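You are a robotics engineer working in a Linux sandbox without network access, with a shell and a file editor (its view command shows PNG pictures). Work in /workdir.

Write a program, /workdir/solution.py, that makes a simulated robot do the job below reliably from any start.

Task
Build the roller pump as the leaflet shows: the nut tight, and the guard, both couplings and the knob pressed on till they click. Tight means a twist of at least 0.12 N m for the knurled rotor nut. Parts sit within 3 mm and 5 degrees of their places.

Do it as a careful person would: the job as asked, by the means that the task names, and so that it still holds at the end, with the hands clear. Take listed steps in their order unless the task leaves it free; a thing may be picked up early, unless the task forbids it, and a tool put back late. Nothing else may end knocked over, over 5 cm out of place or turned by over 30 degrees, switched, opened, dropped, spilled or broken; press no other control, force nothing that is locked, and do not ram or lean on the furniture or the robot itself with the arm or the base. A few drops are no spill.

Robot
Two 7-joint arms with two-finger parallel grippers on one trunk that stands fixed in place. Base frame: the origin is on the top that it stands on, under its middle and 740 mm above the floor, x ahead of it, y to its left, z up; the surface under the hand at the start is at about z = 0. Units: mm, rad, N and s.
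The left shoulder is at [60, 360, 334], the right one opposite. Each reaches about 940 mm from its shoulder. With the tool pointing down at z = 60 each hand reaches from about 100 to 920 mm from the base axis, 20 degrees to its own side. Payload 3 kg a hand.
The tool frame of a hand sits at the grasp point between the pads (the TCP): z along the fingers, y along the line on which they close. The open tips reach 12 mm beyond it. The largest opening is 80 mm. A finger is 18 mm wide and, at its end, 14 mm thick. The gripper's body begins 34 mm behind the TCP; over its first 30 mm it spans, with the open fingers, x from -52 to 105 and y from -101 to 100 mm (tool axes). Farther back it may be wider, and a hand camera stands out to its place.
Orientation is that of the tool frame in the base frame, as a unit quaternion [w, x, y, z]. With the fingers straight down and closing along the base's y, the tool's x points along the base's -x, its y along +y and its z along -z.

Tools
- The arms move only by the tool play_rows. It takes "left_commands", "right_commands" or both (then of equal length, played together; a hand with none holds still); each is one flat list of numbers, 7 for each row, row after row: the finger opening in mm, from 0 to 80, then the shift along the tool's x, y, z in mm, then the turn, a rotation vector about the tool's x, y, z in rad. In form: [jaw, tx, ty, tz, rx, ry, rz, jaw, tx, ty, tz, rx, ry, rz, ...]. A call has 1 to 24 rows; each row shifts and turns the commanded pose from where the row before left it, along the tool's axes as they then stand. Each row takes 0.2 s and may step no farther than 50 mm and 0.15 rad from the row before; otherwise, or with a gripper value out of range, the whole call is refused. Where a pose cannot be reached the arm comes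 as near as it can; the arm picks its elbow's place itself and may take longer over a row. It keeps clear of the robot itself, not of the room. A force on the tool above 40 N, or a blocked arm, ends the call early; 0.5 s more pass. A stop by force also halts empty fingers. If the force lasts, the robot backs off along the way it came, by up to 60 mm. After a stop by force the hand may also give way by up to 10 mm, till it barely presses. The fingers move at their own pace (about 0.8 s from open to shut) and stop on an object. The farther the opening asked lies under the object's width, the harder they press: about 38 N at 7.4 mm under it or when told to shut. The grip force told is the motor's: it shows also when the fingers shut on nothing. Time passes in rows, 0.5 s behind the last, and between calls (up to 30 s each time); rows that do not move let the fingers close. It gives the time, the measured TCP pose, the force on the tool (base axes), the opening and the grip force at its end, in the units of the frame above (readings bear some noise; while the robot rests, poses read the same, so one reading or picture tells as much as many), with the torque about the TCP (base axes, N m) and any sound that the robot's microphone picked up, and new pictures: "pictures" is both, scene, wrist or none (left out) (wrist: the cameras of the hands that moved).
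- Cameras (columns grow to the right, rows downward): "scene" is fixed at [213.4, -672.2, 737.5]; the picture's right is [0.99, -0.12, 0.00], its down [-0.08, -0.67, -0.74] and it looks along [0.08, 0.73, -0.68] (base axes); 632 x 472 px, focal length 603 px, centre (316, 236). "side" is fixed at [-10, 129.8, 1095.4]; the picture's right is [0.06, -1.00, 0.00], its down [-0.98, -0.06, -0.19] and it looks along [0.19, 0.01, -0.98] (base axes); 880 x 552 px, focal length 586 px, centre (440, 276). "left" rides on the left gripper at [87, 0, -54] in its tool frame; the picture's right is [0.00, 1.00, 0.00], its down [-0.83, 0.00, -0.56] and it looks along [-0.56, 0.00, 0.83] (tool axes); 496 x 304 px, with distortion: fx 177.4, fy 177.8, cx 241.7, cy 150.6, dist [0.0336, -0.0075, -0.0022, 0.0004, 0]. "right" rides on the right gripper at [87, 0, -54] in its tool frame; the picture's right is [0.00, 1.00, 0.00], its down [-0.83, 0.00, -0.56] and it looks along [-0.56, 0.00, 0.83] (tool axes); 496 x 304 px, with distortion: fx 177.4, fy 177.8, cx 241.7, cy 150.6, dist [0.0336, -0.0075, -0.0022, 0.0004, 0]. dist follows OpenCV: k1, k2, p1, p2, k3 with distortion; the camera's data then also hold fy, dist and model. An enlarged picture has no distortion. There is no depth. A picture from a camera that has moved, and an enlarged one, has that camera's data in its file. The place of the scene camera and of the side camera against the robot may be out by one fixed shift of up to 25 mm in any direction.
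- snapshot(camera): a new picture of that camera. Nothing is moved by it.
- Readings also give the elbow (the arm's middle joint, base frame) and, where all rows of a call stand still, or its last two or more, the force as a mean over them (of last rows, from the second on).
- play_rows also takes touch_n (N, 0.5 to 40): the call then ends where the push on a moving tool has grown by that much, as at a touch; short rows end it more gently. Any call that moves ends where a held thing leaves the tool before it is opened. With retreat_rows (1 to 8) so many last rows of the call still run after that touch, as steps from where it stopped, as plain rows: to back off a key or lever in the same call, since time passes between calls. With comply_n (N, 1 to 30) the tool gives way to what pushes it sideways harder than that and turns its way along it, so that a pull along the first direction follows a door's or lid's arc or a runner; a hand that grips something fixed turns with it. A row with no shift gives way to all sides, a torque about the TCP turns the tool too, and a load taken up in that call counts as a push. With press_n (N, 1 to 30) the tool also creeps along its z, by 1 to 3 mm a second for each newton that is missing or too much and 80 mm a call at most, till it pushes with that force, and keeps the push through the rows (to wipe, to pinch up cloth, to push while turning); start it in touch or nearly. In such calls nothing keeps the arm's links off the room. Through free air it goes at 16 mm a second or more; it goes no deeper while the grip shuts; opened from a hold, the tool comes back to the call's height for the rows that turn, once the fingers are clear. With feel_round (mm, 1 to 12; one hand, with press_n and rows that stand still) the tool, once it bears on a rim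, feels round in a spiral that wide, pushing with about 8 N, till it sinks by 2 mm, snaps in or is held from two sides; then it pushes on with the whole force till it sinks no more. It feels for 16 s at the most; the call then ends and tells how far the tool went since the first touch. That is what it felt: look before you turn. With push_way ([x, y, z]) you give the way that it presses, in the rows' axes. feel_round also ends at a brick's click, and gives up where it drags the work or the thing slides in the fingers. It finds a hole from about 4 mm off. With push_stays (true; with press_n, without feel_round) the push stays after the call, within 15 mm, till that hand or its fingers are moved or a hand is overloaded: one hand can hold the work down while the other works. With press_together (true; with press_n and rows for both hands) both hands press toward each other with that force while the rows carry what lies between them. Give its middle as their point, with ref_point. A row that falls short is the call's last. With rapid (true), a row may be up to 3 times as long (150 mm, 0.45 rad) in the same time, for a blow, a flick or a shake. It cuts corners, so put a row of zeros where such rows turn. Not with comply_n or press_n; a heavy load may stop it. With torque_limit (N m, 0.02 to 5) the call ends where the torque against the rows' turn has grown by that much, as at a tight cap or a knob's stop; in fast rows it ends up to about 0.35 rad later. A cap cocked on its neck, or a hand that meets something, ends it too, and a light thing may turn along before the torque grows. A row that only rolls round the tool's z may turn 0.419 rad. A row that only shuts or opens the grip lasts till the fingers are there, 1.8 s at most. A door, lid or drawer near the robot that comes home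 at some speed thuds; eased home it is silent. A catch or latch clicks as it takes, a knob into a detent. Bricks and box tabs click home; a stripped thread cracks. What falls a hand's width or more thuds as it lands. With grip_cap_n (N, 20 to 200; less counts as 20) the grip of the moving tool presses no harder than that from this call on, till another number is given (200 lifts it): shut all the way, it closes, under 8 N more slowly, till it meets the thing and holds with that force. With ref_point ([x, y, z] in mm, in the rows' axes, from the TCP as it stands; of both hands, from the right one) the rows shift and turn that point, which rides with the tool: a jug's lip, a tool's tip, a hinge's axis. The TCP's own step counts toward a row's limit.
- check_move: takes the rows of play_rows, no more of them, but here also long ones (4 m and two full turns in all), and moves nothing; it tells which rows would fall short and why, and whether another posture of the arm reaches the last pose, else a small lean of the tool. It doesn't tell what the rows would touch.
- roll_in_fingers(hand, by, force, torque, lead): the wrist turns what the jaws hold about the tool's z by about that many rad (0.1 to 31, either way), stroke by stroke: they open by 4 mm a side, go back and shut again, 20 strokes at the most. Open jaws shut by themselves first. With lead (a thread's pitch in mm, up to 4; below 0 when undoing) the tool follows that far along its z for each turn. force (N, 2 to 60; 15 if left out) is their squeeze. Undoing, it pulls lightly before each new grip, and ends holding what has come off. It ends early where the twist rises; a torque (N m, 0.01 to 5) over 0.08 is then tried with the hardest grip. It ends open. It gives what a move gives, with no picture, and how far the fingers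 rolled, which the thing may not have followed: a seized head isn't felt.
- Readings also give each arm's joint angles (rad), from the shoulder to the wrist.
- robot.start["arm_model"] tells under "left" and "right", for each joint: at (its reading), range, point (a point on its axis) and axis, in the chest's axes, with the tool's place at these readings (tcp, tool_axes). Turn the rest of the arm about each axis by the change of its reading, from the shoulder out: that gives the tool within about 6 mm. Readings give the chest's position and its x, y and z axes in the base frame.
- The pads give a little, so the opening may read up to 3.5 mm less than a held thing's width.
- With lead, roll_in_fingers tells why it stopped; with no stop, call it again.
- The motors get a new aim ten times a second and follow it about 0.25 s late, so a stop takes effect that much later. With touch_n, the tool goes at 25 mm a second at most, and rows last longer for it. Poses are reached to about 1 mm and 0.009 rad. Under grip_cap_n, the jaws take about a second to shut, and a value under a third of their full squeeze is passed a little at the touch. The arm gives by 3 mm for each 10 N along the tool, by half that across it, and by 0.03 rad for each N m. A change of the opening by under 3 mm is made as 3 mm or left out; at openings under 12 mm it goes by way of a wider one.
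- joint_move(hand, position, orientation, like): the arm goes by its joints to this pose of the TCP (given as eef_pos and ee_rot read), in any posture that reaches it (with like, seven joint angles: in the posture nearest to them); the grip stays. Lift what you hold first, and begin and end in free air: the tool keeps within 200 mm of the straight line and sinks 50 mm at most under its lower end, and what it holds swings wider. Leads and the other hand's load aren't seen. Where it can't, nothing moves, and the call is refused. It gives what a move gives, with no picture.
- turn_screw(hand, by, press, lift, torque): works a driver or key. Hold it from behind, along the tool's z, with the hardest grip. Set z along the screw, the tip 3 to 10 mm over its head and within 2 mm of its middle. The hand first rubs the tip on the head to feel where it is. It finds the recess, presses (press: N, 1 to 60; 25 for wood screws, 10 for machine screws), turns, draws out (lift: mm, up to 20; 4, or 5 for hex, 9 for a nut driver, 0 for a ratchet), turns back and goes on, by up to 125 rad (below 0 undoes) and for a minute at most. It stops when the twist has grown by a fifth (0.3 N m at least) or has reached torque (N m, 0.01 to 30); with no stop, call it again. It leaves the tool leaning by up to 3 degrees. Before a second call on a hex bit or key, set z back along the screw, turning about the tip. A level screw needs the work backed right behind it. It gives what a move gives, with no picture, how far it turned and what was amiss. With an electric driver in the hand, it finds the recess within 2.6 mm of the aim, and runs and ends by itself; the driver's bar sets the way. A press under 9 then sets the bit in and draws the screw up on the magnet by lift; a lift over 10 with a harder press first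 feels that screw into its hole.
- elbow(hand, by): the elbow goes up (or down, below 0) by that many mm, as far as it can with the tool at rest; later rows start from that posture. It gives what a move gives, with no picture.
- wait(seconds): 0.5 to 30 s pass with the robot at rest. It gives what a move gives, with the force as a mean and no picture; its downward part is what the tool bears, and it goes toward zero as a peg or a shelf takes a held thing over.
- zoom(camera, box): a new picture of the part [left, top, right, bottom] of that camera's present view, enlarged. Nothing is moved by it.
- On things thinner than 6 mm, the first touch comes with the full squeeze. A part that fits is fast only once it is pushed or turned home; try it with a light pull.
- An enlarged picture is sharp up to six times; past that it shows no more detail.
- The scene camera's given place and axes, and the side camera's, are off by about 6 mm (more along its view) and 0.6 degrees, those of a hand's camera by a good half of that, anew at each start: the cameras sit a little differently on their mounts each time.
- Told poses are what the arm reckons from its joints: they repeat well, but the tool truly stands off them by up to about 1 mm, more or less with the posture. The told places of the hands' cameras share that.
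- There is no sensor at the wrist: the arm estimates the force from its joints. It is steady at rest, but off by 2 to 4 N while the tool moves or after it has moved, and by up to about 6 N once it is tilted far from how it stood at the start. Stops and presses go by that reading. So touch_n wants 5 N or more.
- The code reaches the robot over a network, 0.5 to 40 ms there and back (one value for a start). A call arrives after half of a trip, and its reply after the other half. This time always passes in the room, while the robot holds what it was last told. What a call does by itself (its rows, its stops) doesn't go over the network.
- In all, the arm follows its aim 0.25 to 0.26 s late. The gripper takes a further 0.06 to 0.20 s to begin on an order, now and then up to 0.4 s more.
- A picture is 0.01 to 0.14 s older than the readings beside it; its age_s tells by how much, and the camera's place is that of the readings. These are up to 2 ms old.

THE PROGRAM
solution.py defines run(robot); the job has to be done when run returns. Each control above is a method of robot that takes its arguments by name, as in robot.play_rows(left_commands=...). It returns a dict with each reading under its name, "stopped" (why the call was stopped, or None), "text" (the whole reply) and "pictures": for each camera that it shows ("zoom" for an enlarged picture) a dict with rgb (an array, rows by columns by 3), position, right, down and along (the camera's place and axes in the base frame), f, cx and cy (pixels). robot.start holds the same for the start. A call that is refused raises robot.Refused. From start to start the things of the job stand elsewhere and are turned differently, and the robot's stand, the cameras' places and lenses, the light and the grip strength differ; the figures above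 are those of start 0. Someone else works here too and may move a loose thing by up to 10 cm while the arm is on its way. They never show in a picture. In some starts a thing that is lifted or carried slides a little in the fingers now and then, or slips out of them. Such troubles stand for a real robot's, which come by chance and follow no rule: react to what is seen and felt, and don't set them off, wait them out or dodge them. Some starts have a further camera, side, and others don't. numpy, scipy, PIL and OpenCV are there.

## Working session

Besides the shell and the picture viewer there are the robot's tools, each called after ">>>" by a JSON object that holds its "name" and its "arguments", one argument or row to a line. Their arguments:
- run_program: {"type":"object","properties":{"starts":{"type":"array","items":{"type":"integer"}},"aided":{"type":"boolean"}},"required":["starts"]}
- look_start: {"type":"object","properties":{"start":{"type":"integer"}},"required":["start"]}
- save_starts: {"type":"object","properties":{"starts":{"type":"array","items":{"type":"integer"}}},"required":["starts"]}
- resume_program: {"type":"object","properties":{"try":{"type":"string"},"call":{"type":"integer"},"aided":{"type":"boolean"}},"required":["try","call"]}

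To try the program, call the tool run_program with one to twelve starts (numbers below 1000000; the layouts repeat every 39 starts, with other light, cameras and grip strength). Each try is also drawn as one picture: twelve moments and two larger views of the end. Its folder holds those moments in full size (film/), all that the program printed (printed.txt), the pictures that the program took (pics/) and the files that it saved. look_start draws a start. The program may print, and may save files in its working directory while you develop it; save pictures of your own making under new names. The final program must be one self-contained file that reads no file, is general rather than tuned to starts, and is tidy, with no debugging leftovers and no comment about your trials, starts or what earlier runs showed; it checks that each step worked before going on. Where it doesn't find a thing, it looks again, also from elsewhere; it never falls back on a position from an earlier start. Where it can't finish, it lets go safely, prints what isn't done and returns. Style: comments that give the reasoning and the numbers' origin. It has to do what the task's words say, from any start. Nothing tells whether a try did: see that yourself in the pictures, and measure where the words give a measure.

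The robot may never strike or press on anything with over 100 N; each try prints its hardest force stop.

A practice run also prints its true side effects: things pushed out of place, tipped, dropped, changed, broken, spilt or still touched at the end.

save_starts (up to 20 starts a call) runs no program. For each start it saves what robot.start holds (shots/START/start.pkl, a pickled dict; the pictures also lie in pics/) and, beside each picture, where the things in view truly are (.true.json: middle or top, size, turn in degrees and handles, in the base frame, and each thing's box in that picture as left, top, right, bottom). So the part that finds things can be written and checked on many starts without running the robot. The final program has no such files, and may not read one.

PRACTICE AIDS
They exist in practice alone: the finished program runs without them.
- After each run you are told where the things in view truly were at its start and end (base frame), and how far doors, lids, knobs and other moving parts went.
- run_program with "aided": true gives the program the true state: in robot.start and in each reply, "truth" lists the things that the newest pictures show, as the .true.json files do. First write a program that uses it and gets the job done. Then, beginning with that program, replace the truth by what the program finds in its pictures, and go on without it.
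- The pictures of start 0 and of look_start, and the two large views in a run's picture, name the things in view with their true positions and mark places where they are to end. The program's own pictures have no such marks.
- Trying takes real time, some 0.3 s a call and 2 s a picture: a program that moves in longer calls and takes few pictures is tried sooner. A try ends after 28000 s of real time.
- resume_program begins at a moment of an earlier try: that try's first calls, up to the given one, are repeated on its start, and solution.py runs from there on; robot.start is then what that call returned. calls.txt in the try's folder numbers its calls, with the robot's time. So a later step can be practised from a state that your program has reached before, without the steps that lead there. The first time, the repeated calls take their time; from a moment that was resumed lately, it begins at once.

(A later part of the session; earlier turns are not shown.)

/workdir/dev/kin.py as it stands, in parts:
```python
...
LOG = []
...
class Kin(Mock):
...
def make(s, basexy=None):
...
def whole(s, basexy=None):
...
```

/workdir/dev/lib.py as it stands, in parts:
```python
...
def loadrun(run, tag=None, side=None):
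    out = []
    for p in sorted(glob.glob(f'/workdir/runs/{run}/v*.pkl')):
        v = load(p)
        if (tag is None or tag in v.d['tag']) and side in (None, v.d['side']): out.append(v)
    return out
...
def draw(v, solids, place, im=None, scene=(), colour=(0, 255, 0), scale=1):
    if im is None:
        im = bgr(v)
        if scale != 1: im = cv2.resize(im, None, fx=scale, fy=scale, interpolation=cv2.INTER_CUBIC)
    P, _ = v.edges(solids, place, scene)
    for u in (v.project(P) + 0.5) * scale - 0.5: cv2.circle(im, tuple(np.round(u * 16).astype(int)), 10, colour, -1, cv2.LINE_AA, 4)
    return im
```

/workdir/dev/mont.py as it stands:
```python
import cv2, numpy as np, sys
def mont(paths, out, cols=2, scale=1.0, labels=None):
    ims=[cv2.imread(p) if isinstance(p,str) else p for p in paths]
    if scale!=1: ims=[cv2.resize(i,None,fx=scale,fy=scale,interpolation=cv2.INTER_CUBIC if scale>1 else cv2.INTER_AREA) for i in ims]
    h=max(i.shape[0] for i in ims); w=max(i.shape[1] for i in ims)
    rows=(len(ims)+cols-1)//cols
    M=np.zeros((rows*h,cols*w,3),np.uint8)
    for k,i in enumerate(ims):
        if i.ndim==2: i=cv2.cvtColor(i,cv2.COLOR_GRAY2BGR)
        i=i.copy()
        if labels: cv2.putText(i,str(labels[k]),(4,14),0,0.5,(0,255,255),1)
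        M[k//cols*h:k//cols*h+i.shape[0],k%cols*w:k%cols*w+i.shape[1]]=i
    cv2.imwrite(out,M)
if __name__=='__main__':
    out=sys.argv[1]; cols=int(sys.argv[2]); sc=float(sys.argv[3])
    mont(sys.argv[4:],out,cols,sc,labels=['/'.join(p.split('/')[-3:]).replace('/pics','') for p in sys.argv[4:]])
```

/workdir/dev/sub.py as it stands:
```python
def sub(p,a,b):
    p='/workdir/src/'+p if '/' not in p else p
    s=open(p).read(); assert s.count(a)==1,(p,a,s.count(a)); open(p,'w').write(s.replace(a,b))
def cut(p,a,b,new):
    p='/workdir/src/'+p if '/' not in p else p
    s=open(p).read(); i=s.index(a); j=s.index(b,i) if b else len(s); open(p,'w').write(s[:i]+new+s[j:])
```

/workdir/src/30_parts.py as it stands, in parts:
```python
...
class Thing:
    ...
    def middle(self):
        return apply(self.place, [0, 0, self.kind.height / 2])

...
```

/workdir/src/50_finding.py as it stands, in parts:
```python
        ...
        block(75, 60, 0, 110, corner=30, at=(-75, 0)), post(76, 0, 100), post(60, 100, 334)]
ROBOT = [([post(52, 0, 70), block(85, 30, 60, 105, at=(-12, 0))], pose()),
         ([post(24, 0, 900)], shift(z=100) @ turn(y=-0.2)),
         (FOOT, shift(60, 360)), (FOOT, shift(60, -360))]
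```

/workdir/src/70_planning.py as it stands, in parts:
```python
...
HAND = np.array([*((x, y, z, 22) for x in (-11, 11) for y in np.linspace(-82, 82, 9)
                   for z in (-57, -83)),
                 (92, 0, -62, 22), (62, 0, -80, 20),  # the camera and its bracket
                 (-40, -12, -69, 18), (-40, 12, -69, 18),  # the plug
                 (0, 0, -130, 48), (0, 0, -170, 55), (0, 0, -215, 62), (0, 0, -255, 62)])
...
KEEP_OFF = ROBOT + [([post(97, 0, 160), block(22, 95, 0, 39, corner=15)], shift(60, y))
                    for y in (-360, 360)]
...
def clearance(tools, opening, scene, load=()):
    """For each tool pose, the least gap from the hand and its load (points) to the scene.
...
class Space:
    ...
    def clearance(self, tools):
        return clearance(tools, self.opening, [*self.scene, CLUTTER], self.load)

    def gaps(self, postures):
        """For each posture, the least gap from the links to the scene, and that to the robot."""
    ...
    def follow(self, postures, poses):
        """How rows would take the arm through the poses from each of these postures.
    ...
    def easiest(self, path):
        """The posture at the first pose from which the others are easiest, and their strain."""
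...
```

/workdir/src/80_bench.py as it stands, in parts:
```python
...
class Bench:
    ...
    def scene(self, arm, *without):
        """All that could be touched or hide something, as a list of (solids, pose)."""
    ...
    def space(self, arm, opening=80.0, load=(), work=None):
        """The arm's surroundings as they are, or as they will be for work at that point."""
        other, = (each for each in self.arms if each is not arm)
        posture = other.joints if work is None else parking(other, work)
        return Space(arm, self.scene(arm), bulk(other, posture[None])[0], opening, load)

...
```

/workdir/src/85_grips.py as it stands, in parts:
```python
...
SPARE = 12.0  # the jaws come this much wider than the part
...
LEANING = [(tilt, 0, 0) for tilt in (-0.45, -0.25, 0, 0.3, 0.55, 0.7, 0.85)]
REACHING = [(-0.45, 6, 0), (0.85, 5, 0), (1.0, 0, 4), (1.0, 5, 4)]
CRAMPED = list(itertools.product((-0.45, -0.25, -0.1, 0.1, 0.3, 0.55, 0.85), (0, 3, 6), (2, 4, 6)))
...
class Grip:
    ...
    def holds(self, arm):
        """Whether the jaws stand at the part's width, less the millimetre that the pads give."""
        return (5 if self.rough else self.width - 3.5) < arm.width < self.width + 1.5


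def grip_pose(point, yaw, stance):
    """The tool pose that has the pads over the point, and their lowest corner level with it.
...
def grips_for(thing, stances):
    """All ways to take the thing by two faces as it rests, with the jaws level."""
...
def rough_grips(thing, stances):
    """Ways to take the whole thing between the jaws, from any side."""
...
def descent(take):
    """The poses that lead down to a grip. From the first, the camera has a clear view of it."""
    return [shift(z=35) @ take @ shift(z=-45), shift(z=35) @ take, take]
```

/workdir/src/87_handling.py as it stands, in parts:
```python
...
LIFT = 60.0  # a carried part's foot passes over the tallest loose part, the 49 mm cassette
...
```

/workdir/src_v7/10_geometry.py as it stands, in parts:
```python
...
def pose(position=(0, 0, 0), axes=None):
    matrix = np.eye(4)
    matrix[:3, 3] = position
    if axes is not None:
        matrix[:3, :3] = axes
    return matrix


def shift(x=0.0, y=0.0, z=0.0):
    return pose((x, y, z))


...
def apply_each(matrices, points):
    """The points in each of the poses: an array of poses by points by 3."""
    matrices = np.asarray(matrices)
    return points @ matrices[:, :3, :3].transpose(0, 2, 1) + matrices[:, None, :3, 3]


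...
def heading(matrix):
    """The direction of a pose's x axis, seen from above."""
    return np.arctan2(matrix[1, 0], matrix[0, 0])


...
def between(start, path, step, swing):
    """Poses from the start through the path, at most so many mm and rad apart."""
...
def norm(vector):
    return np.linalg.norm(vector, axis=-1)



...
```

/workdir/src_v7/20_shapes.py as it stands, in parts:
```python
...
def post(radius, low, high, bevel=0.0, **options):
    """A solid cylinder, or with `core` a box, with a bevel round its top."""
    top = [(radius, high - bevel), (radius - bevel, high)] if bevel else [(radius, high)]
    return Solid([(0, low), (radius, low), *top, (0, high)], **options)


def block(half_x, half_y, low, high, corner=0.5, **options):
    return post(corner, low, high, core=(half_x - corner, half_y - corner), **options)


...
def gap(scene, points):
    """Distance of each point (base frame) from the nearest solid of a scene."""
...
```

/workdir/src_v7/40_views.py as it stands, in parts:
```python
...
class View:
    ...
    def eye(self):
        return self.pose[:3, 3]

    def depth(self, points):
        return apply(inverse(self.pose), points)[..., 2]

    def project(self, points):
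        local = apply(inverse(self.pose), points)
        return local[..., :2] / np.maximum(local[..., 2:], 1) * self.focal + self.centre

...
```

```bash
cd /workdir && export OMP_NUM_THREADS=1 && cat > /tmp/t7.py <<'E'
import sys
__name__='x'
exec(open('/workdir/dev/kin.py').read())
def study(s,xy,n=6):
    job=make(s); job.loose=list(job.world); thing=min(job.world,key=lambda t:norm(t.middle[:2]-xy))
    rows=[]
    for arm in job.arms:
        sp=job.space(arm,work=thing.middle)
        for st in (LEANING+REACHING+CRAMPED[::2]):
            grips=grips_for(thing,[st])+(rough_grips(thing,[st]) if thing.kind.period or thing.lying else [])
            T=np.array([thing.place@g.tool for g in grips])
            cl=clearance(T,[g.width+SPARE for g in grips],job.scene(arm))
            H=apply_each(T,HAND[:,:3]); ko=(gap(KEEP_OFF,H)-HAND[:,3]); 
            ko2=(gap(KEEP_OFF[1:],H)-HAND[:,3])
            stretch=norm(apply_each(T,np.array([[0,0,-207]]))[:,0]-arm.shoulder)
            for i in range(len(T)):
                if cl[i]>1 and ko[i].min()>-25 and 200<stretch[i]<810: rows.append((ko[i].min(),ko2[i].min(),arm,st,T[i],cl[i],sp,ko[i].argmin()))
    rows.sort(key=lambda r:-r[0]); print(s,thing.kind.name,thing.middle.round(),len(rows)); k=0
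    for r in rows[:120]:
        sp=r[6]; d=descent(r[4]); q,st=sp.easiest([*d,shift(z=LIFT)@d[-1]])
        if st<40:
            tr,_=sp.follow(q[None],between(d[0],d[1:],25,.14)); room,body=sp.gaps(tr[:,0])
            print('  ',r[2].side,r[3],'yaw %.2f'%heading(r[4]),'ko %.0f %.0f ball %d cl %.0f'%(r[0],r[1],r[7],r[5]),'strain %.1f room %.0f body %.0f'%(st,room.min(),body.min()),q.round(1)); k+=1
            if k>=n: break
for a in sys.argv[1:]:
    s,x,y=map(int,a.split(',')); study(s,np.array([x,y]))
E
python3 /tmp/t7.py 0,91,52 16,106,38 15,108,0 8,11,256
```

```text
0 roller [91. 52.  9.] 894
   right (-0.45, 6, 6) yaw 1.59 ko 1 31 ball 0 cl 2 strain 28.8 room 150 body 1 [ 1.5  0.3  0.   2.3 -0.   1.  -3.2]
   left (0.3, 6, 6) yaw -3.12 ko -1 13 ball 36 cl 6 strain 30.3 room 108 body -1 [-0.6  0.4  1.6  2.9 -0.4  0.4  1.5]
   right (0.3, 6, 6) yaw -3.12 ko -1 13 ball 36 cl 6 strain 30.1 room 128 body -1 [0.6 0.2 0.8 2.6 0.4 0.5 1. ]
   left (0.3, 0, 6) yaw -3.12 ko -1 10 ball 36 cl 6 strain 30.4 room 110 body -1 [-0.6  0.4  1.6  2.9 -0.4  0.4  1.5]
   right (0.3, 0, 6) yaw -3.12 ko -1 10 ball 36 cl 6 strain 30.2 room 130 body -1 [0.6 0.2 0.8 2.6 0.4 0.5 1. ]
   left (0.3, 3, 4) yaw -3.12 ko -1 11 ball 36 cl 6 strain 30.5 room 108 body -1 [-0.6  0.4  1.6  2.9 -0.4  0.4  1.5]
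16 roller [106.  38.   9.] 688
   right (0.3, 6, 6) yaw -1.75 ko -0 29 ball 34 cl 2 strain 29.8 room 133 body -0 [ 1.   0.2  0.4  2.4 -0.1  0.8  0.1]
   left (0.3, 0, 6) yaw 2.97 ko -2 18 ball 36 cl 6 strain 30.8 room 122 body -2 [ 0.4 -0.1  0.9  2.8  0.6  0.6  0.6]
   right (0.3, 0, 6) yaw 2.97 ko -2 18 ball 36 cl 6 strain 30.7 room 122 body -2 [0.2 0.2 1.1 2.7 0.3 0.4 1.2]
   left (0.3, 3, 4) yaw 2.97 ko -3 19 ball 37 cl 6 strain 31.3 room 118 body -3 [ 0.4 -0.   0.9  2.8  0.6  0.6  0.6]
   right (0.3, 3, 4) yaw 2.97 ko -3 19 ball 37 cl 6 strain 31.3 room 120 body -3 [0.3 0.2 1.1 2.7 0.3 0.4 1.2]
   left (0.3, 6, 6) yaw 2.97 ko -3 21 ball 36 cl 6 strain 31.3 room 118 body -3 [ 0.4 -0.   0.9  2.8  0.6  0.6  0.6]
15 outlet coupling [108.  -0.   8.] 754
   left (-0.1, 6, 6) yaw -0.00 ko -7 44 ball 38 cl 2 strain 34.0 room 140 body -7 [ 0.9  0.   0.5  2.8  0.3  0.3 -2. ]
   right (-0.1, 6, 6) yaw -0.00 ko -7 44 ball 38 cl 2 strain 34.0 room 125 body -7 [ 0.9  0.   0.5  2.8  0.3  0.3 -2. ]
   left (0.3, 3, 4) yaw 2.36 ko -8 30 ball 36 cl 3 strain 34.2 room 133 body -8 [1.2 0.1 0.2 2.6 0.2 0.7 0.4]
   right (0.3, 3, 4) yaw 2.36 ko -8 30 ball 36 cl 3 strain 34.4 room 108 body -8 [-0.3  0.3  1.5  3.  -0.1  0.   2.1]
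   left (-0.1, 6, 6) yaw 0.26 ko -9 42 ball 38 cl 4 strain 35.3 room 141 body -9 [ 0.9  0.   0.5  2.8  0.3  0.3 -1.8]
   right (-0.1, 6, 6) yaw 0.26 ko -9 42 ball 38 cl 4 strain 35.3 room 126 body -9 [ 1.   0.   0.4  2.8  0.2  0.4 -2.2]
8 nut [ 11. 256.   7.] 203
   left (1.0, 5, 4) yaw 1.03 ko 3 6 ball 43 cl 6 strain 28.0 room 121 body 3 [ 2.1  0.2 -0.   2.8 -0.   1.2 -0. ]
   left (1.0, 5, 4) yaw 0.77 ko 2 2 ball 18 cl 6 strain 28.6 room 121 body 2 [ 2.3  0.2 -0.1  2.8 -0.1  1.2 -0. ]
   left (1.0, 0, 4) yaw 1.03 ko 1 1 ball 36 cl 6 strain 29.1 room 121 body 1 [ 2.1  0.2 -0.   2.8 -0.   1.2 -0. ]
   right (-0.45, 6, 0) yaw -1.85 ko -0 -0 ball 38 cl 6 strain 30.9 room 91 body -1 [ 1.5  0.5  0.   2.2 -1.2  0.1  1.5]
   right (-0.45, 6, 2) yaw -1.85 ko -0 -0 ball 38 cl 6 strain 30.9 room 94 body -0 [ 1.4  0.5  0.1  2.2 -1.3  0.2  1.5]
   right (-0.45, 6, 6) yaw -1.85 ko -0 -0 ball 38 cl 7 strain 30.9 room 97 body -0 [ 1.4  0.5  0.1  2.2 -1.3  0.2  1.5]
```

```bash
cd /workdir && cat dev/lib.py | head -60; ls runs/041_start8 | head -20; ls runs/041_start8 | wc -l
```

```text
"""Loads the program's own code for offline use, plus helpers."""
import sys, glob, pickle, json, os, time, subprocess
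import numpy as np, cv2
np.set_printoptions(precision=2, suppress=True, linewidth=200)
sys.path.insert(0, '/workdir/dev')
from mont import mont
_src = ''
import re
for _f in sorted(glob.glob('/workdir/src/*.py')):
    _t = ''
    for _l in open(_f):
        if '#DEV' in _l:
            _c, _r = _l.split('#DEV', 1)
            _l = re.match(r' *', _c).group() + (_r.strip() or 'pass') + '\n'
        _t += _l
    exec(compile(_t, _f, 'exec'))
class Cam: pass
def load(path, camera=None):
    d = pickle.load(open(path, 'rb'))
    if camera is None:
        camera = Cam(); camera.mount = d['mount'].copy(); camera.told = d['told']
    v = View(d['picture'], d['tool'], camera, [(fingers(d['width']), d['tool'])]); v.d = d; v.path = path
    return v
def loadrun(run, tag=None, side=None):
    out = []
    for p in sorted(glob.glob(f'/workdir/runs/{run}/v*.pkl')):
        v = load(p)
        if (tag is None or tag in v.d['tag']) and side in (None, v.d['side']): out.append(v)
    return out
def truth(start):
    things = {}
    for p in glob.glob(f'/workdir/shots/{start % 39}/pics/*.true.json'):
        for th in json.load(open(p))['things']: things[(th['name'], tuple(th['centre']))] = th
    return list(things.values())
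def bgr(v): return v.rgb[:, :, ::-1].copy()
def draw(v, solids, place, im=None, scene=(), colour=(0, 255, 0), scale=1):
    if im is None:
        im = bgr(v)
        if scale != 1: im = cv2.resize(im, None, fx=scale, fy=scale, interpolation=cv2.INTER_CUBIC)
    P, _ = v.edges(solids, place, scene)
    for u in (v.project(P) + 0.5) * scale - 0.5: cv2.circle(im, tuple(np.round(u * 16).astype(int)), 10, colour, -1, cv2.LINE_AA, 4)
    return im
calls.txt
film
film.png
log.txt
pics
printed.txt
solution.py
state00.pkl
state01.pkl
state02.pkl
state03.pkl
state04.pkl
state05.pkl
state06.pkl
trace.txt
v001.pkl
v002.pkl
v003.pkl
v004.pkl
v005.pkl
69
```

```bash
cd /workdir && cat > /tmp/t8.py <<'E'
exec(open('/workdir/dev/lib.py').read())
ims=[]
for v in loadrun('041_start8')+loadrun('041_start23'):
    P=np.array([[0,0,50.],[70,0,100],[0,0,150]])
    px=v.project(P)
    if v.holds(px,15).all() and (v.depth(P)>50).all() and len(ims)<40:
        im=draw(v,ROBOT[0][0],pose(),scale=2); c=(px[0]*2).astype(int); r=int(2*v.focal/v.depth(P[0])*130)
        im=cv2.copyMakeBorder(im,r,r,r,r,cv2.BORDER_CONSTANT)[c[1]:c[1]+2*r,c[0]:c[0]+2*r]
        ims.append((v.eye.round(),cv2.resize(im,(480,480))))
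seen=[]
for e,im in ims:
    if all(norm(e-f)>60 for f,_ in seen): seen.append((e,im))
print([e for e,_ in seen]); seen=seen[:6]
while len(seen)%3: seen.append(seen[0])
cv2.imwrite('view/m.png',np.vstack([np.hstack([im for _,im in seen[k:k+3]]) for k in range(0,len(seen),3)]))
E
python3 /tmp/t8.py
```

```text
[array([233.,  62., 515.]), array([232., -60., 508.]), array([ 378., -140.,  110.])]
```

View /workdir/view/m.png

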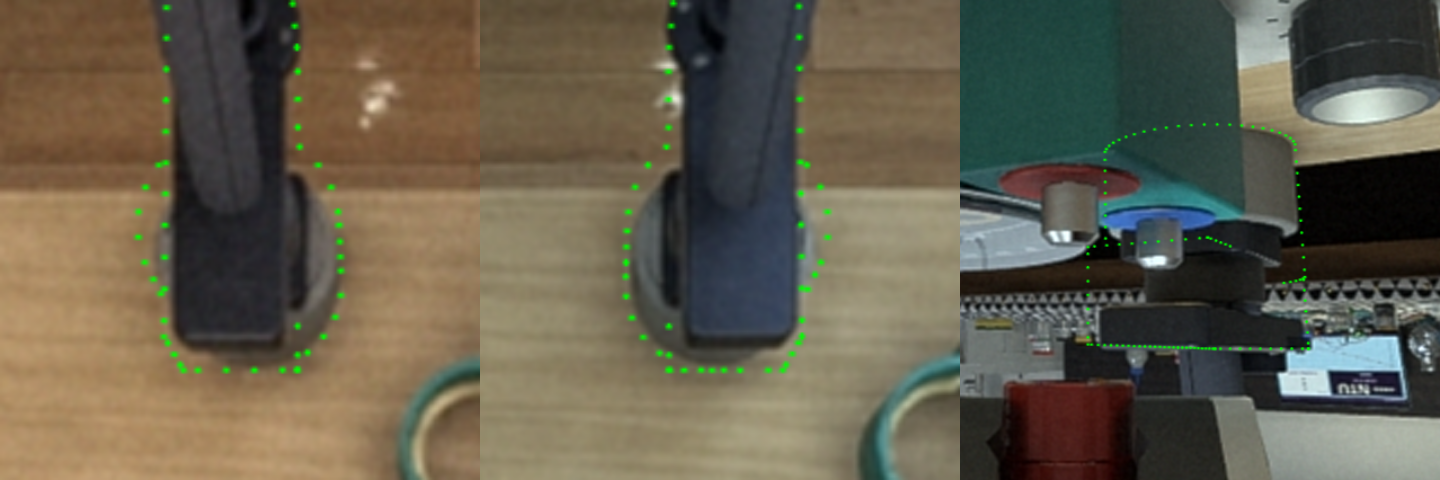

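```bash
cd /workdir && export OMP_NUM_THREADS=1 && python3 - <<'E'
exec(open('dev/sub.py').read())
sub('50_finding.py','ROBOT = [([post(52, 0, 70), block(85, 30, 60, 105, at=(-12, 0))], pose()),','ROBOT = [([post(50, 0, 58), post(34, 58, 126), block(80, 25, 86, 105, 6, at=(-17, 0))], pose()),')
E
python3 dev/build.py dev; python3 /tmp/t7.py 0,91,52 16,106,38 15,108,0 | cut -c1-150
```

```text
0 roller [91. 52.  9.] 504
   right (-0.45, 6, 6) yaw 1.59 ko 10 31 ball 0 cl 2 strain 5.2 room 133 body 10 [ 0.8  0.4  0.7  2.3 -0.3  1.  -3. ]
   left (-0.25, 6, 4) yaw 1.06 ko 6 45 ball 38 cl 5 strain 31.4 room 156 body 6 [ 1.5 -0.1  0.1  3.   1.4  0.1 -1.8]
   right (-0.25, 6, 4) yaw 1.06 ko 6 45 ball 38 cl 5 strain 6.7 room 125 body 6 [ 0.7  0.3  0.7  2.5 -0.1  0.7 -2.7]
   left (-0.45, 0, 6) yaw 1.59 ko 6 26 ball 0 cl 1 strain 39.0 room 143 body -7 [ 0.4 -0.4  1.4  3.   2.4  0.3 -2. ]
   right (-0.45, 0, 6) yaw 1.59 ko 6 26 ball 0 cl 1 strain 6.9 room 133 body 6 [ 0.8  0.4  0.7  2.3 -0.3  1.  -3. ]
   left (0.3, 6, 6) yaw -1.55 ko 5 23 ball 34 cl 5 strain 40.0 room 88 body -10 [-0.6  0.2  1.6  2.9 -2.   0.1 -1.7]
16 roller [106.  38.   9.] 442
   right (0.3, 6, 6) yaw -1.75 ko 9 29 ball 34 cl 2 strain 5.6 room 126 body 9 [ 0.7  0.3  0.7  2.4 -0.2  0.8  0.2]
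   left (0.3, 6, 2) yaw 2.71 ko 8 35 ball 18 cl 2 strain 6.4 room 126 body 7 [1.  0.  0.3 2.8 0.4 0.6 0.5]
   right (0.3, 6, 2) yaw 2.71 ko 8 35 ball 18 cl 2 strain 6.5 room 123 body 7 [0.3 0.2 1.1 2.8 0.5 0.3 1.3]
   left (0.3, 6, 6) yaw 2.71 ko 7 36 ball 18 cl 6 strain 6.4 room 131 body 7 [ 1.1 -0.   0.2  2.8  0.4  0.6  0.5]
   right (0.3, 6, 6) yaw 2.71 ko 7 36 ball 18 cl 6 strain 6.6 room 126 body 7 [0.2 0.2 1.1 2.8 0.5 0.3 1.3]
   right (0.3, 0, 6) yaw -1.75 ko 5 24 ball 34 cl 1 strain 7.2 room 128 body 5 [ 0.7  0.3  0.7  2.5 -0.2  0.8  0.2]
15 outlet coupling [108.  -0.   8.] 368
   left (-0.1, 6, 6) yaw -0.00 ko 3 44 ball 38 cl 2 strain 28.2 room 140 body 3 [ 0.9  0.   0.5  2.8  0.3  0.3 -2. ]
   right (-0.1, 6, 6) yaw -0.00 ko 3 44 ball 38 cl 2 strain 28.2 room 125 body 3 [ 0.9  0.   0.5  2.8  0.3  0.3 -2. ]
   left (-0.1, 6, 6) yaw 0.26 ko 1 42 ball 38 cl 4 strain 29.2 room 141 body 1 [ 0.9  0.   0.5  2.8  0.3  0.3 -1.8]
   right (-0.1, 6, 6) yaw 0.26 ko 1 42 ball 38 cl 4 strain 29.2 room 126 body 1 [ 1.   0.   0.4  2.8  0.2  0.4 -2.2]
   left (0.3, 0, 6) yaw 2.36 ko -0 29 ball 36 cl 5 strain 29.8 room 136 body -0 [1.2 0.1 0.2 2.6 0.2 0.7 0.4]
   right (0.3, 0, 6) yaw 2.36 ko -0 29 ball 36 cl 5 strain 30.8 room 111 body -0 [-0.3  0.3  1.5  3.  -0.1  0.   2.1]
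```

```bash
cd /workdir && export OMP_NUM_THREADS=1 && python3 - <<'E'
exec(open('dev/sub.py').read())
sub('50_finding.py','ROBOT = [([post(50, 0, 58), post(34, 58, 126), block(80, 25, 86, 105, 6, at=(-17, 0))], pose()),','ROBOT = [([post(48, 0, 55), post(32, 55, 126), block(75, 20, 90, 102, 12, at=(-17, 0))], pose()),')
E
python3 dev/build.py dev; python3 /tmp/t7.py 15,108,0 8,11,256| cut -c1-150
cat > /tmp/t9.py <<'E'
__name__='x'
exec(open('/workdir/dev/kin.py').read())
job=make(8); job.loose=list(job.world); thing=[t for t in job.world if t.kind is nut][0]
rows=[]
for arm in job.arms:
  sp=job.space(arm,work=thing.middle)
  for st in itertools.product((-0.45,-0.55,-0.35,0.55,0.7,0.85,1.0,1.1),(0,5,8),(0,4,6)):
    T=np.array([grip_pose((*thing.middle[:2],3),y,st) for y in np.arange(0,6.28,0.05)])
    cl=clearance(T,36,job.scene(arm)); H=apply_each(T,HAND[:,:3]); ko=(gap(KEEP_OFF,H)-HAND[:,3])
    stretch=norm(apply_each(T,np.array([[0,0,-207]]))[:,0]-arm.shoulder)
    rows+=[(ko[i].min(),arm,st,T[i],cl[i],sp,ko[i].argmin(),i*0.05) for i in range(len(T)) if cl[i]>1 and ko[i].min()>0 and stretch[i]>200]
rows.sort(key=lambda r:-r[0]); print(len(rows)); k=0
for r in rows[:200]:
    sp=r[5]; d=descent(r[3]); q,st=sp.easiest([*d,shift(z=LIFT)@d[-1]])
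    if st<20:
        tr,_=sp.follow(q[None],between(d[0],d[1:],25,.14)); room,body=sp.gaps(tr[:,0])
        print(r[1].side,r[2],'yaw %.2f ko %.0f ball %d cl %.0f strain %.1f body %.0f'%(r[7],r[0],r[6],r[4],st,body.min()),q.round(1)); k+=1
        if k>14: break
E
python3 /tmp/t9.py
```

```text
15 outlet coupling [108.  -0.   8.] 548
   left (-0.1, 6, 6) yaw -0.00 ko 8 44 ball 38 cl 2 strain 5.8 room 140 body 8 [ 0.9  0.   0.5  2.8  0.3  0.3 -2. ]
   right (-0.1, 6, 6) yaw -0.00 ko 8 44 ball 38 cl 2 strain 5.8 room 125 body 8 [ 0.9  0.   0.5  2.8  0.3  0.3 -2. ]
   left (0.3, 0, 6) yaw 2.36 ko 7 29 ball 36 cl 5 strain 6.2 room 125 body 7 [0.6 0.1 0.7 2.6 0.1 0.7 0.5]
   right (0.3, 0, 6) yaw 2.36 ko 7 29 ball 36 cl 5 strain 7.9 room 156 body 7 [ 1.5 -0.  -0.   2.8  1.2  0.2  1.2]
   left (0.1, 6, 4) yaw -2.36 ko 7 32 ball 31 cl 1 strain 7.3 room 136 body 5 [1.  0.  0.4 2.9 0.4 0.2 1.9]
   right (0.1, 6, 4) yaw -2.36 ko 7 32 ball 31 cl 1 strain 7.3 room 126 body 5 [1.2 0.  0.2 2.8 0.1 0.4 0.5]
8 nut [ 11. 256.   7.] 203
   left (1.0, 5, 4) yaw 1.03 ko 6 6 ball 36 cl 6 strain 6.6 room 122 body 6 [ 2.1  0.2 -0.   2.8 -0.   1.2 -0. ]
   left (1.0, 5, 4) yaw 0.77 ko 2 2 ball 18 cl 6 strain 28.6 room 121 body 2 [ 2.3  0.2 -0.1  2.8 -0.1  1.2 -0. ]
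   left (1.0, 0, 4) yaw 1.03 ko 1 1 ball 36 cl 6 strain 29.1 room 121 body 1 [ 2.1  0.2 -0.   2.8 -0.   1.2 -0. ]
   right (-0.45, 6, 0) yaw -1.85 ko -0 -0 ball 38 cl 6 strain 30.9 room 91 body -1 [ 1.5  0.5  0.   2.2 -1.2  0.1  1.5]
   right (-0.45, 6, 2) yaw -1.85 ko -0 -0 ball 38 cl 6 strain 30.9 room 94 body -0 [ 1.4  0.5  0.1  2.2 -1.3  0.2  1.5]
   right (-0.45, 6, 6) yaw -1.85 ko -0 -0 ball 38 cl 7 strain 30.9 room 97 body -0 [ 1.4  0.5  0.1  2.2 -1.3  0.2  1.5]
432
right (-0.55, 8, 4) yaw 1.15 ko 12 ball 38 cl 5 strain 8.9 body 5 [ 1.2  0.5  0.4  2.2 -1.6  0.4  1.9]
right (-0.55, 8, 6) yaw 1.15 ko 12 ball 38 cl 7 strain 9.0 body 4 [ 1.2  0.5  0.4  2.2 -1.6  0.4  1.9]
right (-0.55, 8, 4) yaw 1.20 ko 11 ball 38 cl 5 strain 6.6 body 11 [ 1.1  0.5  0.5  2.2 -1.7  0.4  1.9]
right (-0.55, 8, 6) yaw 1.20 ko 11 ball 38 cl 7 strain 6.6 body 10 [ 1.1  0.5  0.5  2.2 -1.7  0.4  1.9]
right (-0.55, 8, 4) yaw 1.25 ko 11 ball 38 cl 5 strain 6.8 body 11 [ 1.2  0.5  0.4  2.2 -1.7  0.3  1.9]
right (-0.55, 8, 6) yaw 1.25 ko 11 ball 38 cl 7 strain 6.8 body 11 [ 1.2  0.5  0.4  2.2 -1.7  0.3  1.9]
right (-0.55, 8, 4) yaw 1.30 ko 10 ball 38 cl 5 strain 7.1 body 10 [ 1.2  0.5  0.4  2.2 -1.7  0.3  1.8]
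right (-0.55, 8, 6) yaw 1.30 ko 10 ball 38 cl 7 strain 7.1 body 10 [ 1.2  0.5  0.4  2.2 -1.7  0.3  1.8]
right (-0.55, 8, 4) yaw 1.35 ko 9 ball 38 cl 5 strain 7.5 body 9 [ 1.2  0.5  0.4  2.2 -1.8  0.2  1.8]
right (-0.55, 8, 6) yaw 1.35 ko 9 ball 38 cl 7 strain 7.4 body 9 [ 1.2  0.5  0.4  2.2 -1.7  0.2  1.8]
left (1.0, 8, 4) yaw 4.20 ko 9 ball 36 cl 7 strain 5.3 body 9 [ 2.1  0.2 -0.   2.8 -0.   1.2 -0. ]
left (1.0, 8, 6) yaw 4.20 ko 9 ball 36 cl 7 strain 5.4 body 9 [ 2.1  0.2 -0.   2.8 -0.   1.2 -0. ]
left (1.0, 8, 0) yaw 4.15 ko 9 ball 36 cl 3 strain 5.3 body 9 [ 2.1  0.2 -0.   2.8 -0.   1.2 -0. ]
left (1.0, 8, 4) yaw 4.15 ko 9 ball 36 cl 7 strain 5.3 body 9 [ 2.1  0.2 -0.   2.8 -0.   1.2 -0. ]
left (1.0, 8, 6) yaw 4.15 ko 9 ball 36 cl 7 strain 5.3 body 9 [ 2.1  0.2 -0.   2.8 -0.   1.2 -0. ]
```

```bash
cd /workdir && export OMP_NUM_THREADS=1 && time timeout 570 python3 dev/kin.py 8 0 16 15 19
```

```text
8 80s sw21: rol c5+9; nut c11+7; nut(11,256)>(400,240) l t1.00; gua(202,-531)>(350,180) r t0.70; kno(40,-229)>(350,140) r t1.00; inl(319,-388)>(346,49) r t0.55; inl(339,62)>(330,96) r t0.85
0 40s sw20: rol c8+5; rol(91,52)>(390,-110) r t-0.25; pla(193,341)>(420,340) l t1.00; out(307,-73)>(398,-100) l t-0.25; inl(142,175)>(375,-128) r t0.00; inl c7+8
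16 30s sw22: rol c5+6; rol(106,38)>(420,-330) r t0.30; out c5+7; out(167,-288)>(224,-190) l t-0.45; inl c13+2; inl(189,-55)>(214,-201) l t-0.45R
15 36s sw20: pla(152,240)>(370,130) r t0.85; out c12+8; out(108,-0)>(360,137) l t0.10R; inl(235,-198)>(360,163) l t0.00R; inl c10+3
19 44s sw20: rol(26,207)>(410,460) l t1.00; pla(192,282)>(420,-350) r t0.85; inl(405,88)>(389,171) l t0.00R; inl c7+8; SHORT 69.42213058676455; SHORT 80.13858796967139; SHORT 82.87458446047413
real	2m4.125s
user	3m45.612s
sys	0m2.375s
```

```bash
cd /workdir && export OMP_NUM_THREADS=1 && cat > /tmp/t10.py <<'E'
import sys
__name__='x'
exec(open('/workdir/dev/kin.py').read())
import traceback
_p=Kin.play_rows
def pr(s,**kw):
    n=len(LOG); r=_p(s,**kw)
    if len(LOG)>n: LOG.append(('at',[f.name for f in traceback.extract_stack()][-7:-1], np.array(s.st['left_joint angles']),np.array(s.st['right_joint angles'])))
    return r
Kin.play_rows=pr
print(whole(int(sys.argv[1])))
for a in LOG[-int(sys.argv[2]):]: print(*a)
E
python3 /tmp/t10.py 19 16 | cut -c1-250
```

```text
19 44s sw20: rol(26,207)>(410,460) l t1.00; pla(192,282)>(420,-350) r t0.85; inl(405,88)>(389,171) l t0.00R; inl c7+8; SHORT 69.42213058676455; SHORT 80.13858796967139; SHORT 82.87458446047413
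  plan none 0
  plan left 5.140024273987626 5.272355282976585 [405.3   88.38   8.3 ] [388.99 171.01   8.3 ] 30.854838118130395 3.0 0.0
   go left [406.81  86.85  93.4 ] 8.422234809436033e-08 rows
   go left [380.81 181.81  73.4 ] 0.13241121352664534 rows
FETCH [405.3   88.38   8.3 ] [388.99 171.01   7.3 ] left Grip(tool=array([[ 0.  ,  0.  ,  1.  , -5.1 ],
       [ 0.97, -0.26,  0.  , -1.85],
       [ 0.26,  0.97,  0.  , 13.42],
       [ 0.  ,  0.  ,  0.  ,  1.  ]]), width=np.float64(30.854838118130395), cost=3.0, rough=True) 0.0
  plan left 7.222769925607883 14.80268905568715 [378.73 181.27   7.3 ] [209.5 -39.2  86.4] 17 0.45 1.1207390873686394
   go left [365.38 194.62  90.64] 3.915251864432858 ('swing', array([ 1.92,  0.2 , -1.23,  2.78,  2.24,  0.26, -2.25]))
   swing left 142.5999967999456 129.35982639868217 6
SHORT 69.42213058676455
at ['whole', 'carry_out', 'pick', 'pick', 'move', 'play'] [ 2.86 -0.32 -2.59  2.57  2.86  0.12 -3.45] [-1.2  -0.4  -0.    2.3  -0.    1.25 -0.  ]
SHORT 80.13858796967139
at ['carry_out', 'pick', 'pick', 'ease', 'move', 'play'] [ 2.86 -0.4  -2.65  2.56  2.86  0.17 -3.55] [-1.2  -0.4  -0.    2.3  -0.    1.25 -0.  ]
SHORT 82.87458446047413
at ['carry_out', 'pick', 'pick', 'ease', 'move', 'play'] [ 2.86 -0.44 -2.67  2.55  2.86  0.2  -3.59] [-1.2  -0.4  -0.    2.3  -0.    1.25 -0.  ]
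   go left [208.3  -40.4  165.94] 0.976297284023058 ('swing', array([ 0.83,  0.51,  0.75,  2.12, -0.92,  1.77, -0.27]))
   swing left 146.3278469030828 46.335445609314206 8
```

```bash
cd /workdir && export OMP_NUM_THREADS=1
cat dev/resume.py; python3 dev/build.py dev && timeout 300 python3 dev/mock.py 0 | tail -3; python3 dev/resume.py 041_start8 6
```

```text
"""resume.py RUN STEP [extra run file]: build solution.py to go on from that step; prints the call number."""
import sys, pickle, base64, subprocess
run, k = sys.argv[1], int(sys.argv[2])
blob = open(f'/workdir/runs/{run}/state{k:02d}.pkl', 'rb').read()
open('/tmp/_resume.py', 'w').write(f'BLOB = {base64.b64encode(blob)!r}\n' + '''
def run(robot):
    job, k = RESTORE(robot, BLOB)
    try:
        for j in range(k, len(STEPS)):
            CHECKPOINT(job, j)
            job.carry_out(STEPS[j])
    except Unfinished as reason:
        print(reason)
    job.use(None)
''')
subprocess.run(['python3', '/workdir/dev/build.py', 'dev', '/tmp/_resume.py', *sys.argv[3:]])
print('try', run, 'call', pickle.loads(blob)['calls'])
Stopped, since the pump's base was not found. Not fitted: rotor, roller, roller, roller, roller, plate, nut, cassette, guard, knob, outlet coupling, inlet coupling.
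mock ok 15
try 041_start8 call 280
```

>>> {"name": "resume_program", "arguments": {
  "try": "041_start8",
  "call": 280
}}

```text
start 8: the program ran to its end; ended at 1369 s after 615 calls; force stops 3, the hardest at 53 N; side effects: none; picture: runs/043_start8/film.png
truly, at the start (base frame, mm): pump rotor middle [161.0, 52.0, 16.0], turned 14.0 degrees; nylon roller middle [254.0, 33.0, 9.0], turned -67.0 degrees; nylon roller middle [278.0, -81.0, 9.0], turned -131.0 degrees; nylon roller middle [252.0, 309.0, 9.0], turned 25.0 degrees; nylon roller middle [291.0, 181.0, 9.0], turned 92.0 degrees; rotor plate middle [361.0, 225.0, 4.0], turned 32.0 degrees; hose cassette middle [292.0, -202.0, 25.0], turned 171.0 degrees; knurled rotor nut middle [11.0, 256.0, 7.0], turned -16.0 degrees; rotor guard middle [202.0, -531.0, 12.0], turned -112.0 degrees; inlet coupling middle [321.0, -387.0, 9.0], turned 27.0 degrees; outlet coupling middle [306.0, 70.0, 9.0], turned -30.0 degrees; speed knob middle [40.0, -229.0, 9.0], turned 152.0 degrees; pump leaflet middle [521.0, -116.0, 133.0], turned -90.0 degrees
truly, at the end (base frame, mm): pump rotor middle [175.0, -78.0, 64.0], turned 91.0 degrees; nylon roller middle [192.0, -95.0, 65.0], turned -162.0 degrees; nylon roller middle [191.0, -61.0, 65.0], turned 145.0 degrees; nylon roller middle [158.0, -62.0, 65.0], turned 154.0 degrees; rotor plate middle [175.0, -79.0, 78.0], turned 1.0 degrees; hose cassette middle [377.0, 80.0, 25.0], turned -62.0 degrees; knurled rotor nut middle [11.0, 256.0, 7.0], turned -16.0 degrees; rotor guard middle [202.0, -531.0, 12.0], turned -112.0 degrees; inlet coupling middle [321.0, -387.0, 9.0], turned 27.0 degrees; outlet coupling middle [306.0,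 70.0, 9.0], turned -30.0 degrees; speed knob middle [40.0, -229.0, 9.0], turned 152.0 degrees; filtered sample flask middle [190.0, -855.0, 9.0], turned -95.0 degrees; pond sample flask middle [90.0, -855.0, 9.0], turned -86.0 degrees
Trying again: the nut could not be reached.
Trying again: the nut could not be reached.
Trying again: the nut could not be reached.
Trying again: the nut could not be reached.
Trying again: the nut could not be reached.
Trying again: the nut is where no hand can get at it.
Trying again: the nut is where no hand can get at it.
Trying again: the nut could not be reached.
Trying again: the nut could not be reached.
Trying again: the nut could not be reached.
Trying again: the nut could not be reached.
Trying again: the nut or something near it was in the hand's way.
Trying again: the nut is not where it was seen.
Trying again: the nut is where no hand can get at it.
Trying again: the nut is not where it was seen.
Trying again: the nut is where no hand can get at it.
Trying again: the nut is not where it was seen.
Trying again: the nut is where no hand can get at it.
Trying again: the nut could not be reached.
Trying again: the nut is not where it was seen.
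Trying again: the nut is where no hand can get at it.
Trying again: the nut could not be reached.
Trying again: the nut could not be reached.
Trying again: the nut could not be reached.
the nut could not be fitted
```

```bash
cd /workdir && cut -c1-220 runs/043_start8/log.txt | head -90
```

```text
[428s v0] nut
[428s v0]   plan none 0
[428s v0]   plan none 0
[429s v0]   plan left 11.55 19.28 [ 12.32 257.53   7.  ] [420.   360.     0.23] 24 5.50 1.00
[429s v0]    swing right 0.00 0.00 4
[436s v0]    go left [-10.37 218.22  80.37] 7.52 ('swing', array([ 2.07,  0.18, -0.01,  2.79, -0.03,  1.17, -0.01]))
[443s v0]    swing left 0.00 19.95 7
[456s v0]    hop off [-0.15  0.    0.15 -0.   -0.01  0.    0.01]
[458s v0]   MISHAP the nut could not be reached
[459s v0] nut
[459s v0]   plan none 0
[459s v0]   plan none 0
[460s v0]   plan left 15.55 23.28 [ 12.32 257.53   7.  ] [420.   360.     0.23] 24 5.50 1.00
[463s v0]    go left [-10.37 218.22  80.37] 7.52 ('swing', array([ 2.07,  0.18, -0.01,  2.79, -0.03,  1.17, -0.01]))
[463s v0]    swing left 22.86 19.95 1
[464s v0]    hop off [-0.11  0.    0.1  -0.   -0.01  0.    0.01]
[465s v0]   MISHAP the nut could not be reached
[467s v0] nut
[467s v0]   plan none 0
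[467s v0]   plan none 0
[468s v0]   plan left 19.55 27.28 [ 12.32 257.53   7.  ] [420.   360.     0.23] 24 5.50 1.00
[471s v0]    go left [-10.37 218.22  80.37] 7.52 ('swing', array([ 2.07,  0.18, -0.01,  2.79, -0.03,  1.17, -0.01]))
[471s v0]    swing left 22.70 19.95 1
[472s v0]    hop off [-0.15  0.    0.15 -0.   -0.02  0.    0.02]
[474s v0]   MISHAP the nut could not be reached
[475s v0] nut
[475s v0]   plan none 0
[475s v0]   plan none 0
[477s v0]   plan left 23.55 31.28 [ 12.32 257.53   7.  ] [420.   360.     0.23] 24 5.50 1.00
[479s v0]    go left [-10.37 218.22  80.37] 7.52 ('swing', array([ 2.07,  0.18, -0.01,  2.79, -0.03,  1.17, -0.01]))
[479s v0]    swing left 22.86 19.95 1
[481s v0]    hop off [-0.12  0.    0.11 -0.   -0.01  0.    0.01]
[482s v0]   MISHAP the nut could not be reached
[483s v0] nut
[483s v0]   plan none 0
[483s v0]   plan none 0
[485s v0]   plan left 27.55 35.28 [ 12.32 257.53   7.  ] [420.   360.     0.23] 24 5.50 1.00
[487s v0]    go left [-10.37 218.22  80.37] 7.52 ('swing', array([ 2.07,  0.18, -0.01,  2.79, -0.03,  1.17, -0.01]))
[487s v0]    swing left 22.71 19.95 1
[489s v0]    hop off [-0.16  0.    0.16 -0.   -0.02  0.    0.02]
[491s v0]   MISHAP the nut could not be reached
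[492s v0] nut
[492s v0]   plan none 0
[492s v0]   plan none 0
[493s v0]   plan none 6
[493s v0]   plan none 0
[493s v0]   MISHAP the nut is where no hand can get at it
[496s v0] nut
[496s v0]    go left [410. 230. 420.] 0.02 ('swing', array([ 0.27, -0.16, -0.01,  2.01,  0.16,  1.93,  0.27]))
[498s v0]    swing left 19.91 0.00 8
[500s v0]    hop refused left [-28.45 341.44 295.61] [1.83 0.14 0.2  2.85 0.33 2.23 0.05] it found no way there; nothing moved
[504s v0]    swing left 0.00 0.00 9
[515s v0]    hop off [-1.42  2.21  2.    0.03  3.34  0.87 -1.9 ]
[516s v0]    go left [215.2  760.   403.44] 0.00 ('swing', array([-1.2 , -0.4 ,  0.  ,  2.3 ,  0.  ,  1.25, -0.  ]))
[521s v0]    swing left 0.00 0.00 None
[525s v0]    go right [ 410. -230.  420.] 0.02 rows
[539s v5] loose gua202,-533:0.98 kno41,-229:0.97 inl322,-388L:0.64 out307,69L:0.55 kno236,-210:0.53 cas306,-205:0.50 nut324,-248L:0.49 nut348,-224L:0.47 kno179,-199L:0.46 inl242,-178:0.45
[539s v5]   plan none 0
[540s v5]   plan none 0
[541s v5]   plan none 0
[541s v5]   MISHAP the nut is where no hand can get at it
[546s v5] nut
[547s v5]    swing right 0.00 0.00 4
[552s v5]    go left [410. 230. 420.] 0.02 ('swing', array([ 0.27, -0.16, -0.01,  2.01,  0.16,  1.93,  0.27]))
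[556s v5]    swing left 0.00 0.00 None
[562s v5]    swing left 0.00 0.00 None
[562s v5]    go left [215.2  760.   403.44] 0.00 ('swing', array([-1.2 , -0.4 ,  0.  ,  2.3 ,  0.  ,  1.25, -0.  ]))
[568s v5]    swing left 0.00 0.00 None
[576s v5]    go right [ 410. -230.  420.] 0.02 rows
[590s v10] loose gua202,-532:0.99 kno41,-228:0.94 inl322,-388L:0.59 nut347,-226L:0.56 out308,70L:0.52 nut319,-165L:0.50 cas305,-205:0.50 nut326,-246L:0.49 kno179,-198L:0.46 kno285,-168L:0.44 out237,-209:0.43 inl246,-179L
[590s v10]   plan none 0
[592s v10]   plan left 11.61 11.96 [ 346.91 -226.38   11.95] [360.37 123.01  12.18] 18.38 3.30 0.30
[592s v10]    swing right 0.00 0.00 4
[606s v10]    go left [ 343.24 -240.08   93.51] 0.24 ('swing', array([ 0.89,  0.82,  0.37,  1.48, -0.49,  1.18, -0.39]))
[610s v10]    swing left 0.00 126.49 11
[620s v10]    hop off [-0.38  0.32  1.04 -0.06 -0.86  0.27  0.19]
[620s v10]   MISHAP the nut could not be reached
[621s v10]     #367 play_rows [-622.2, 46.5, 691.9] left hand out of reach, approached as far as the arm can: row 5 (row 5: the arm is stretched; short by 5.0 mm and 0.0 rad)
[622s v10] nut
[622s v10]   plan none 0
[624s v10]   plan left 11.70 11.70 [ 346.91 -226.38   11.95] [360.37 123.01  12.18] 24.24 3.00 0.00
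[624s v10]    go left [ 346.91 -226.38   93.4 ] 0.00 ('swing', array([ 1.12,  0.63,  0.  ,  1.8 , -0.  ,  0.7 , -1.5 ]))
[630s v10]    swing left 0.00 126.60 6
[639s v10]    hop off [-0.02  0.02  0.08 -0.   -0.06  0.01  0.  ]
[643s v10]    hop off [-0.09 -0.    0.07 -0.    0.02 -0.   -0.01]
[644s v10]     #372 joint_move [138.7, 1.4, 1191.6] stopped (left hand): the force on the tool passed its limit at 40 N (the readings are from after the stop)
[644s v10]    hop off [-0.33 -0.26  0.71 -0.04 -0.19  0.32  0.11]
[644s v10]   MISHAP the nut could not be reached
[645s v10]     #373 play_rows [138.7, 1.5, 1194.5] left hand out of reach, approached as far as the arm can: row 1 (row 1: the arm is stretched; short by 8.0 mm and 0.0 rad)
[645s v10] nut
```

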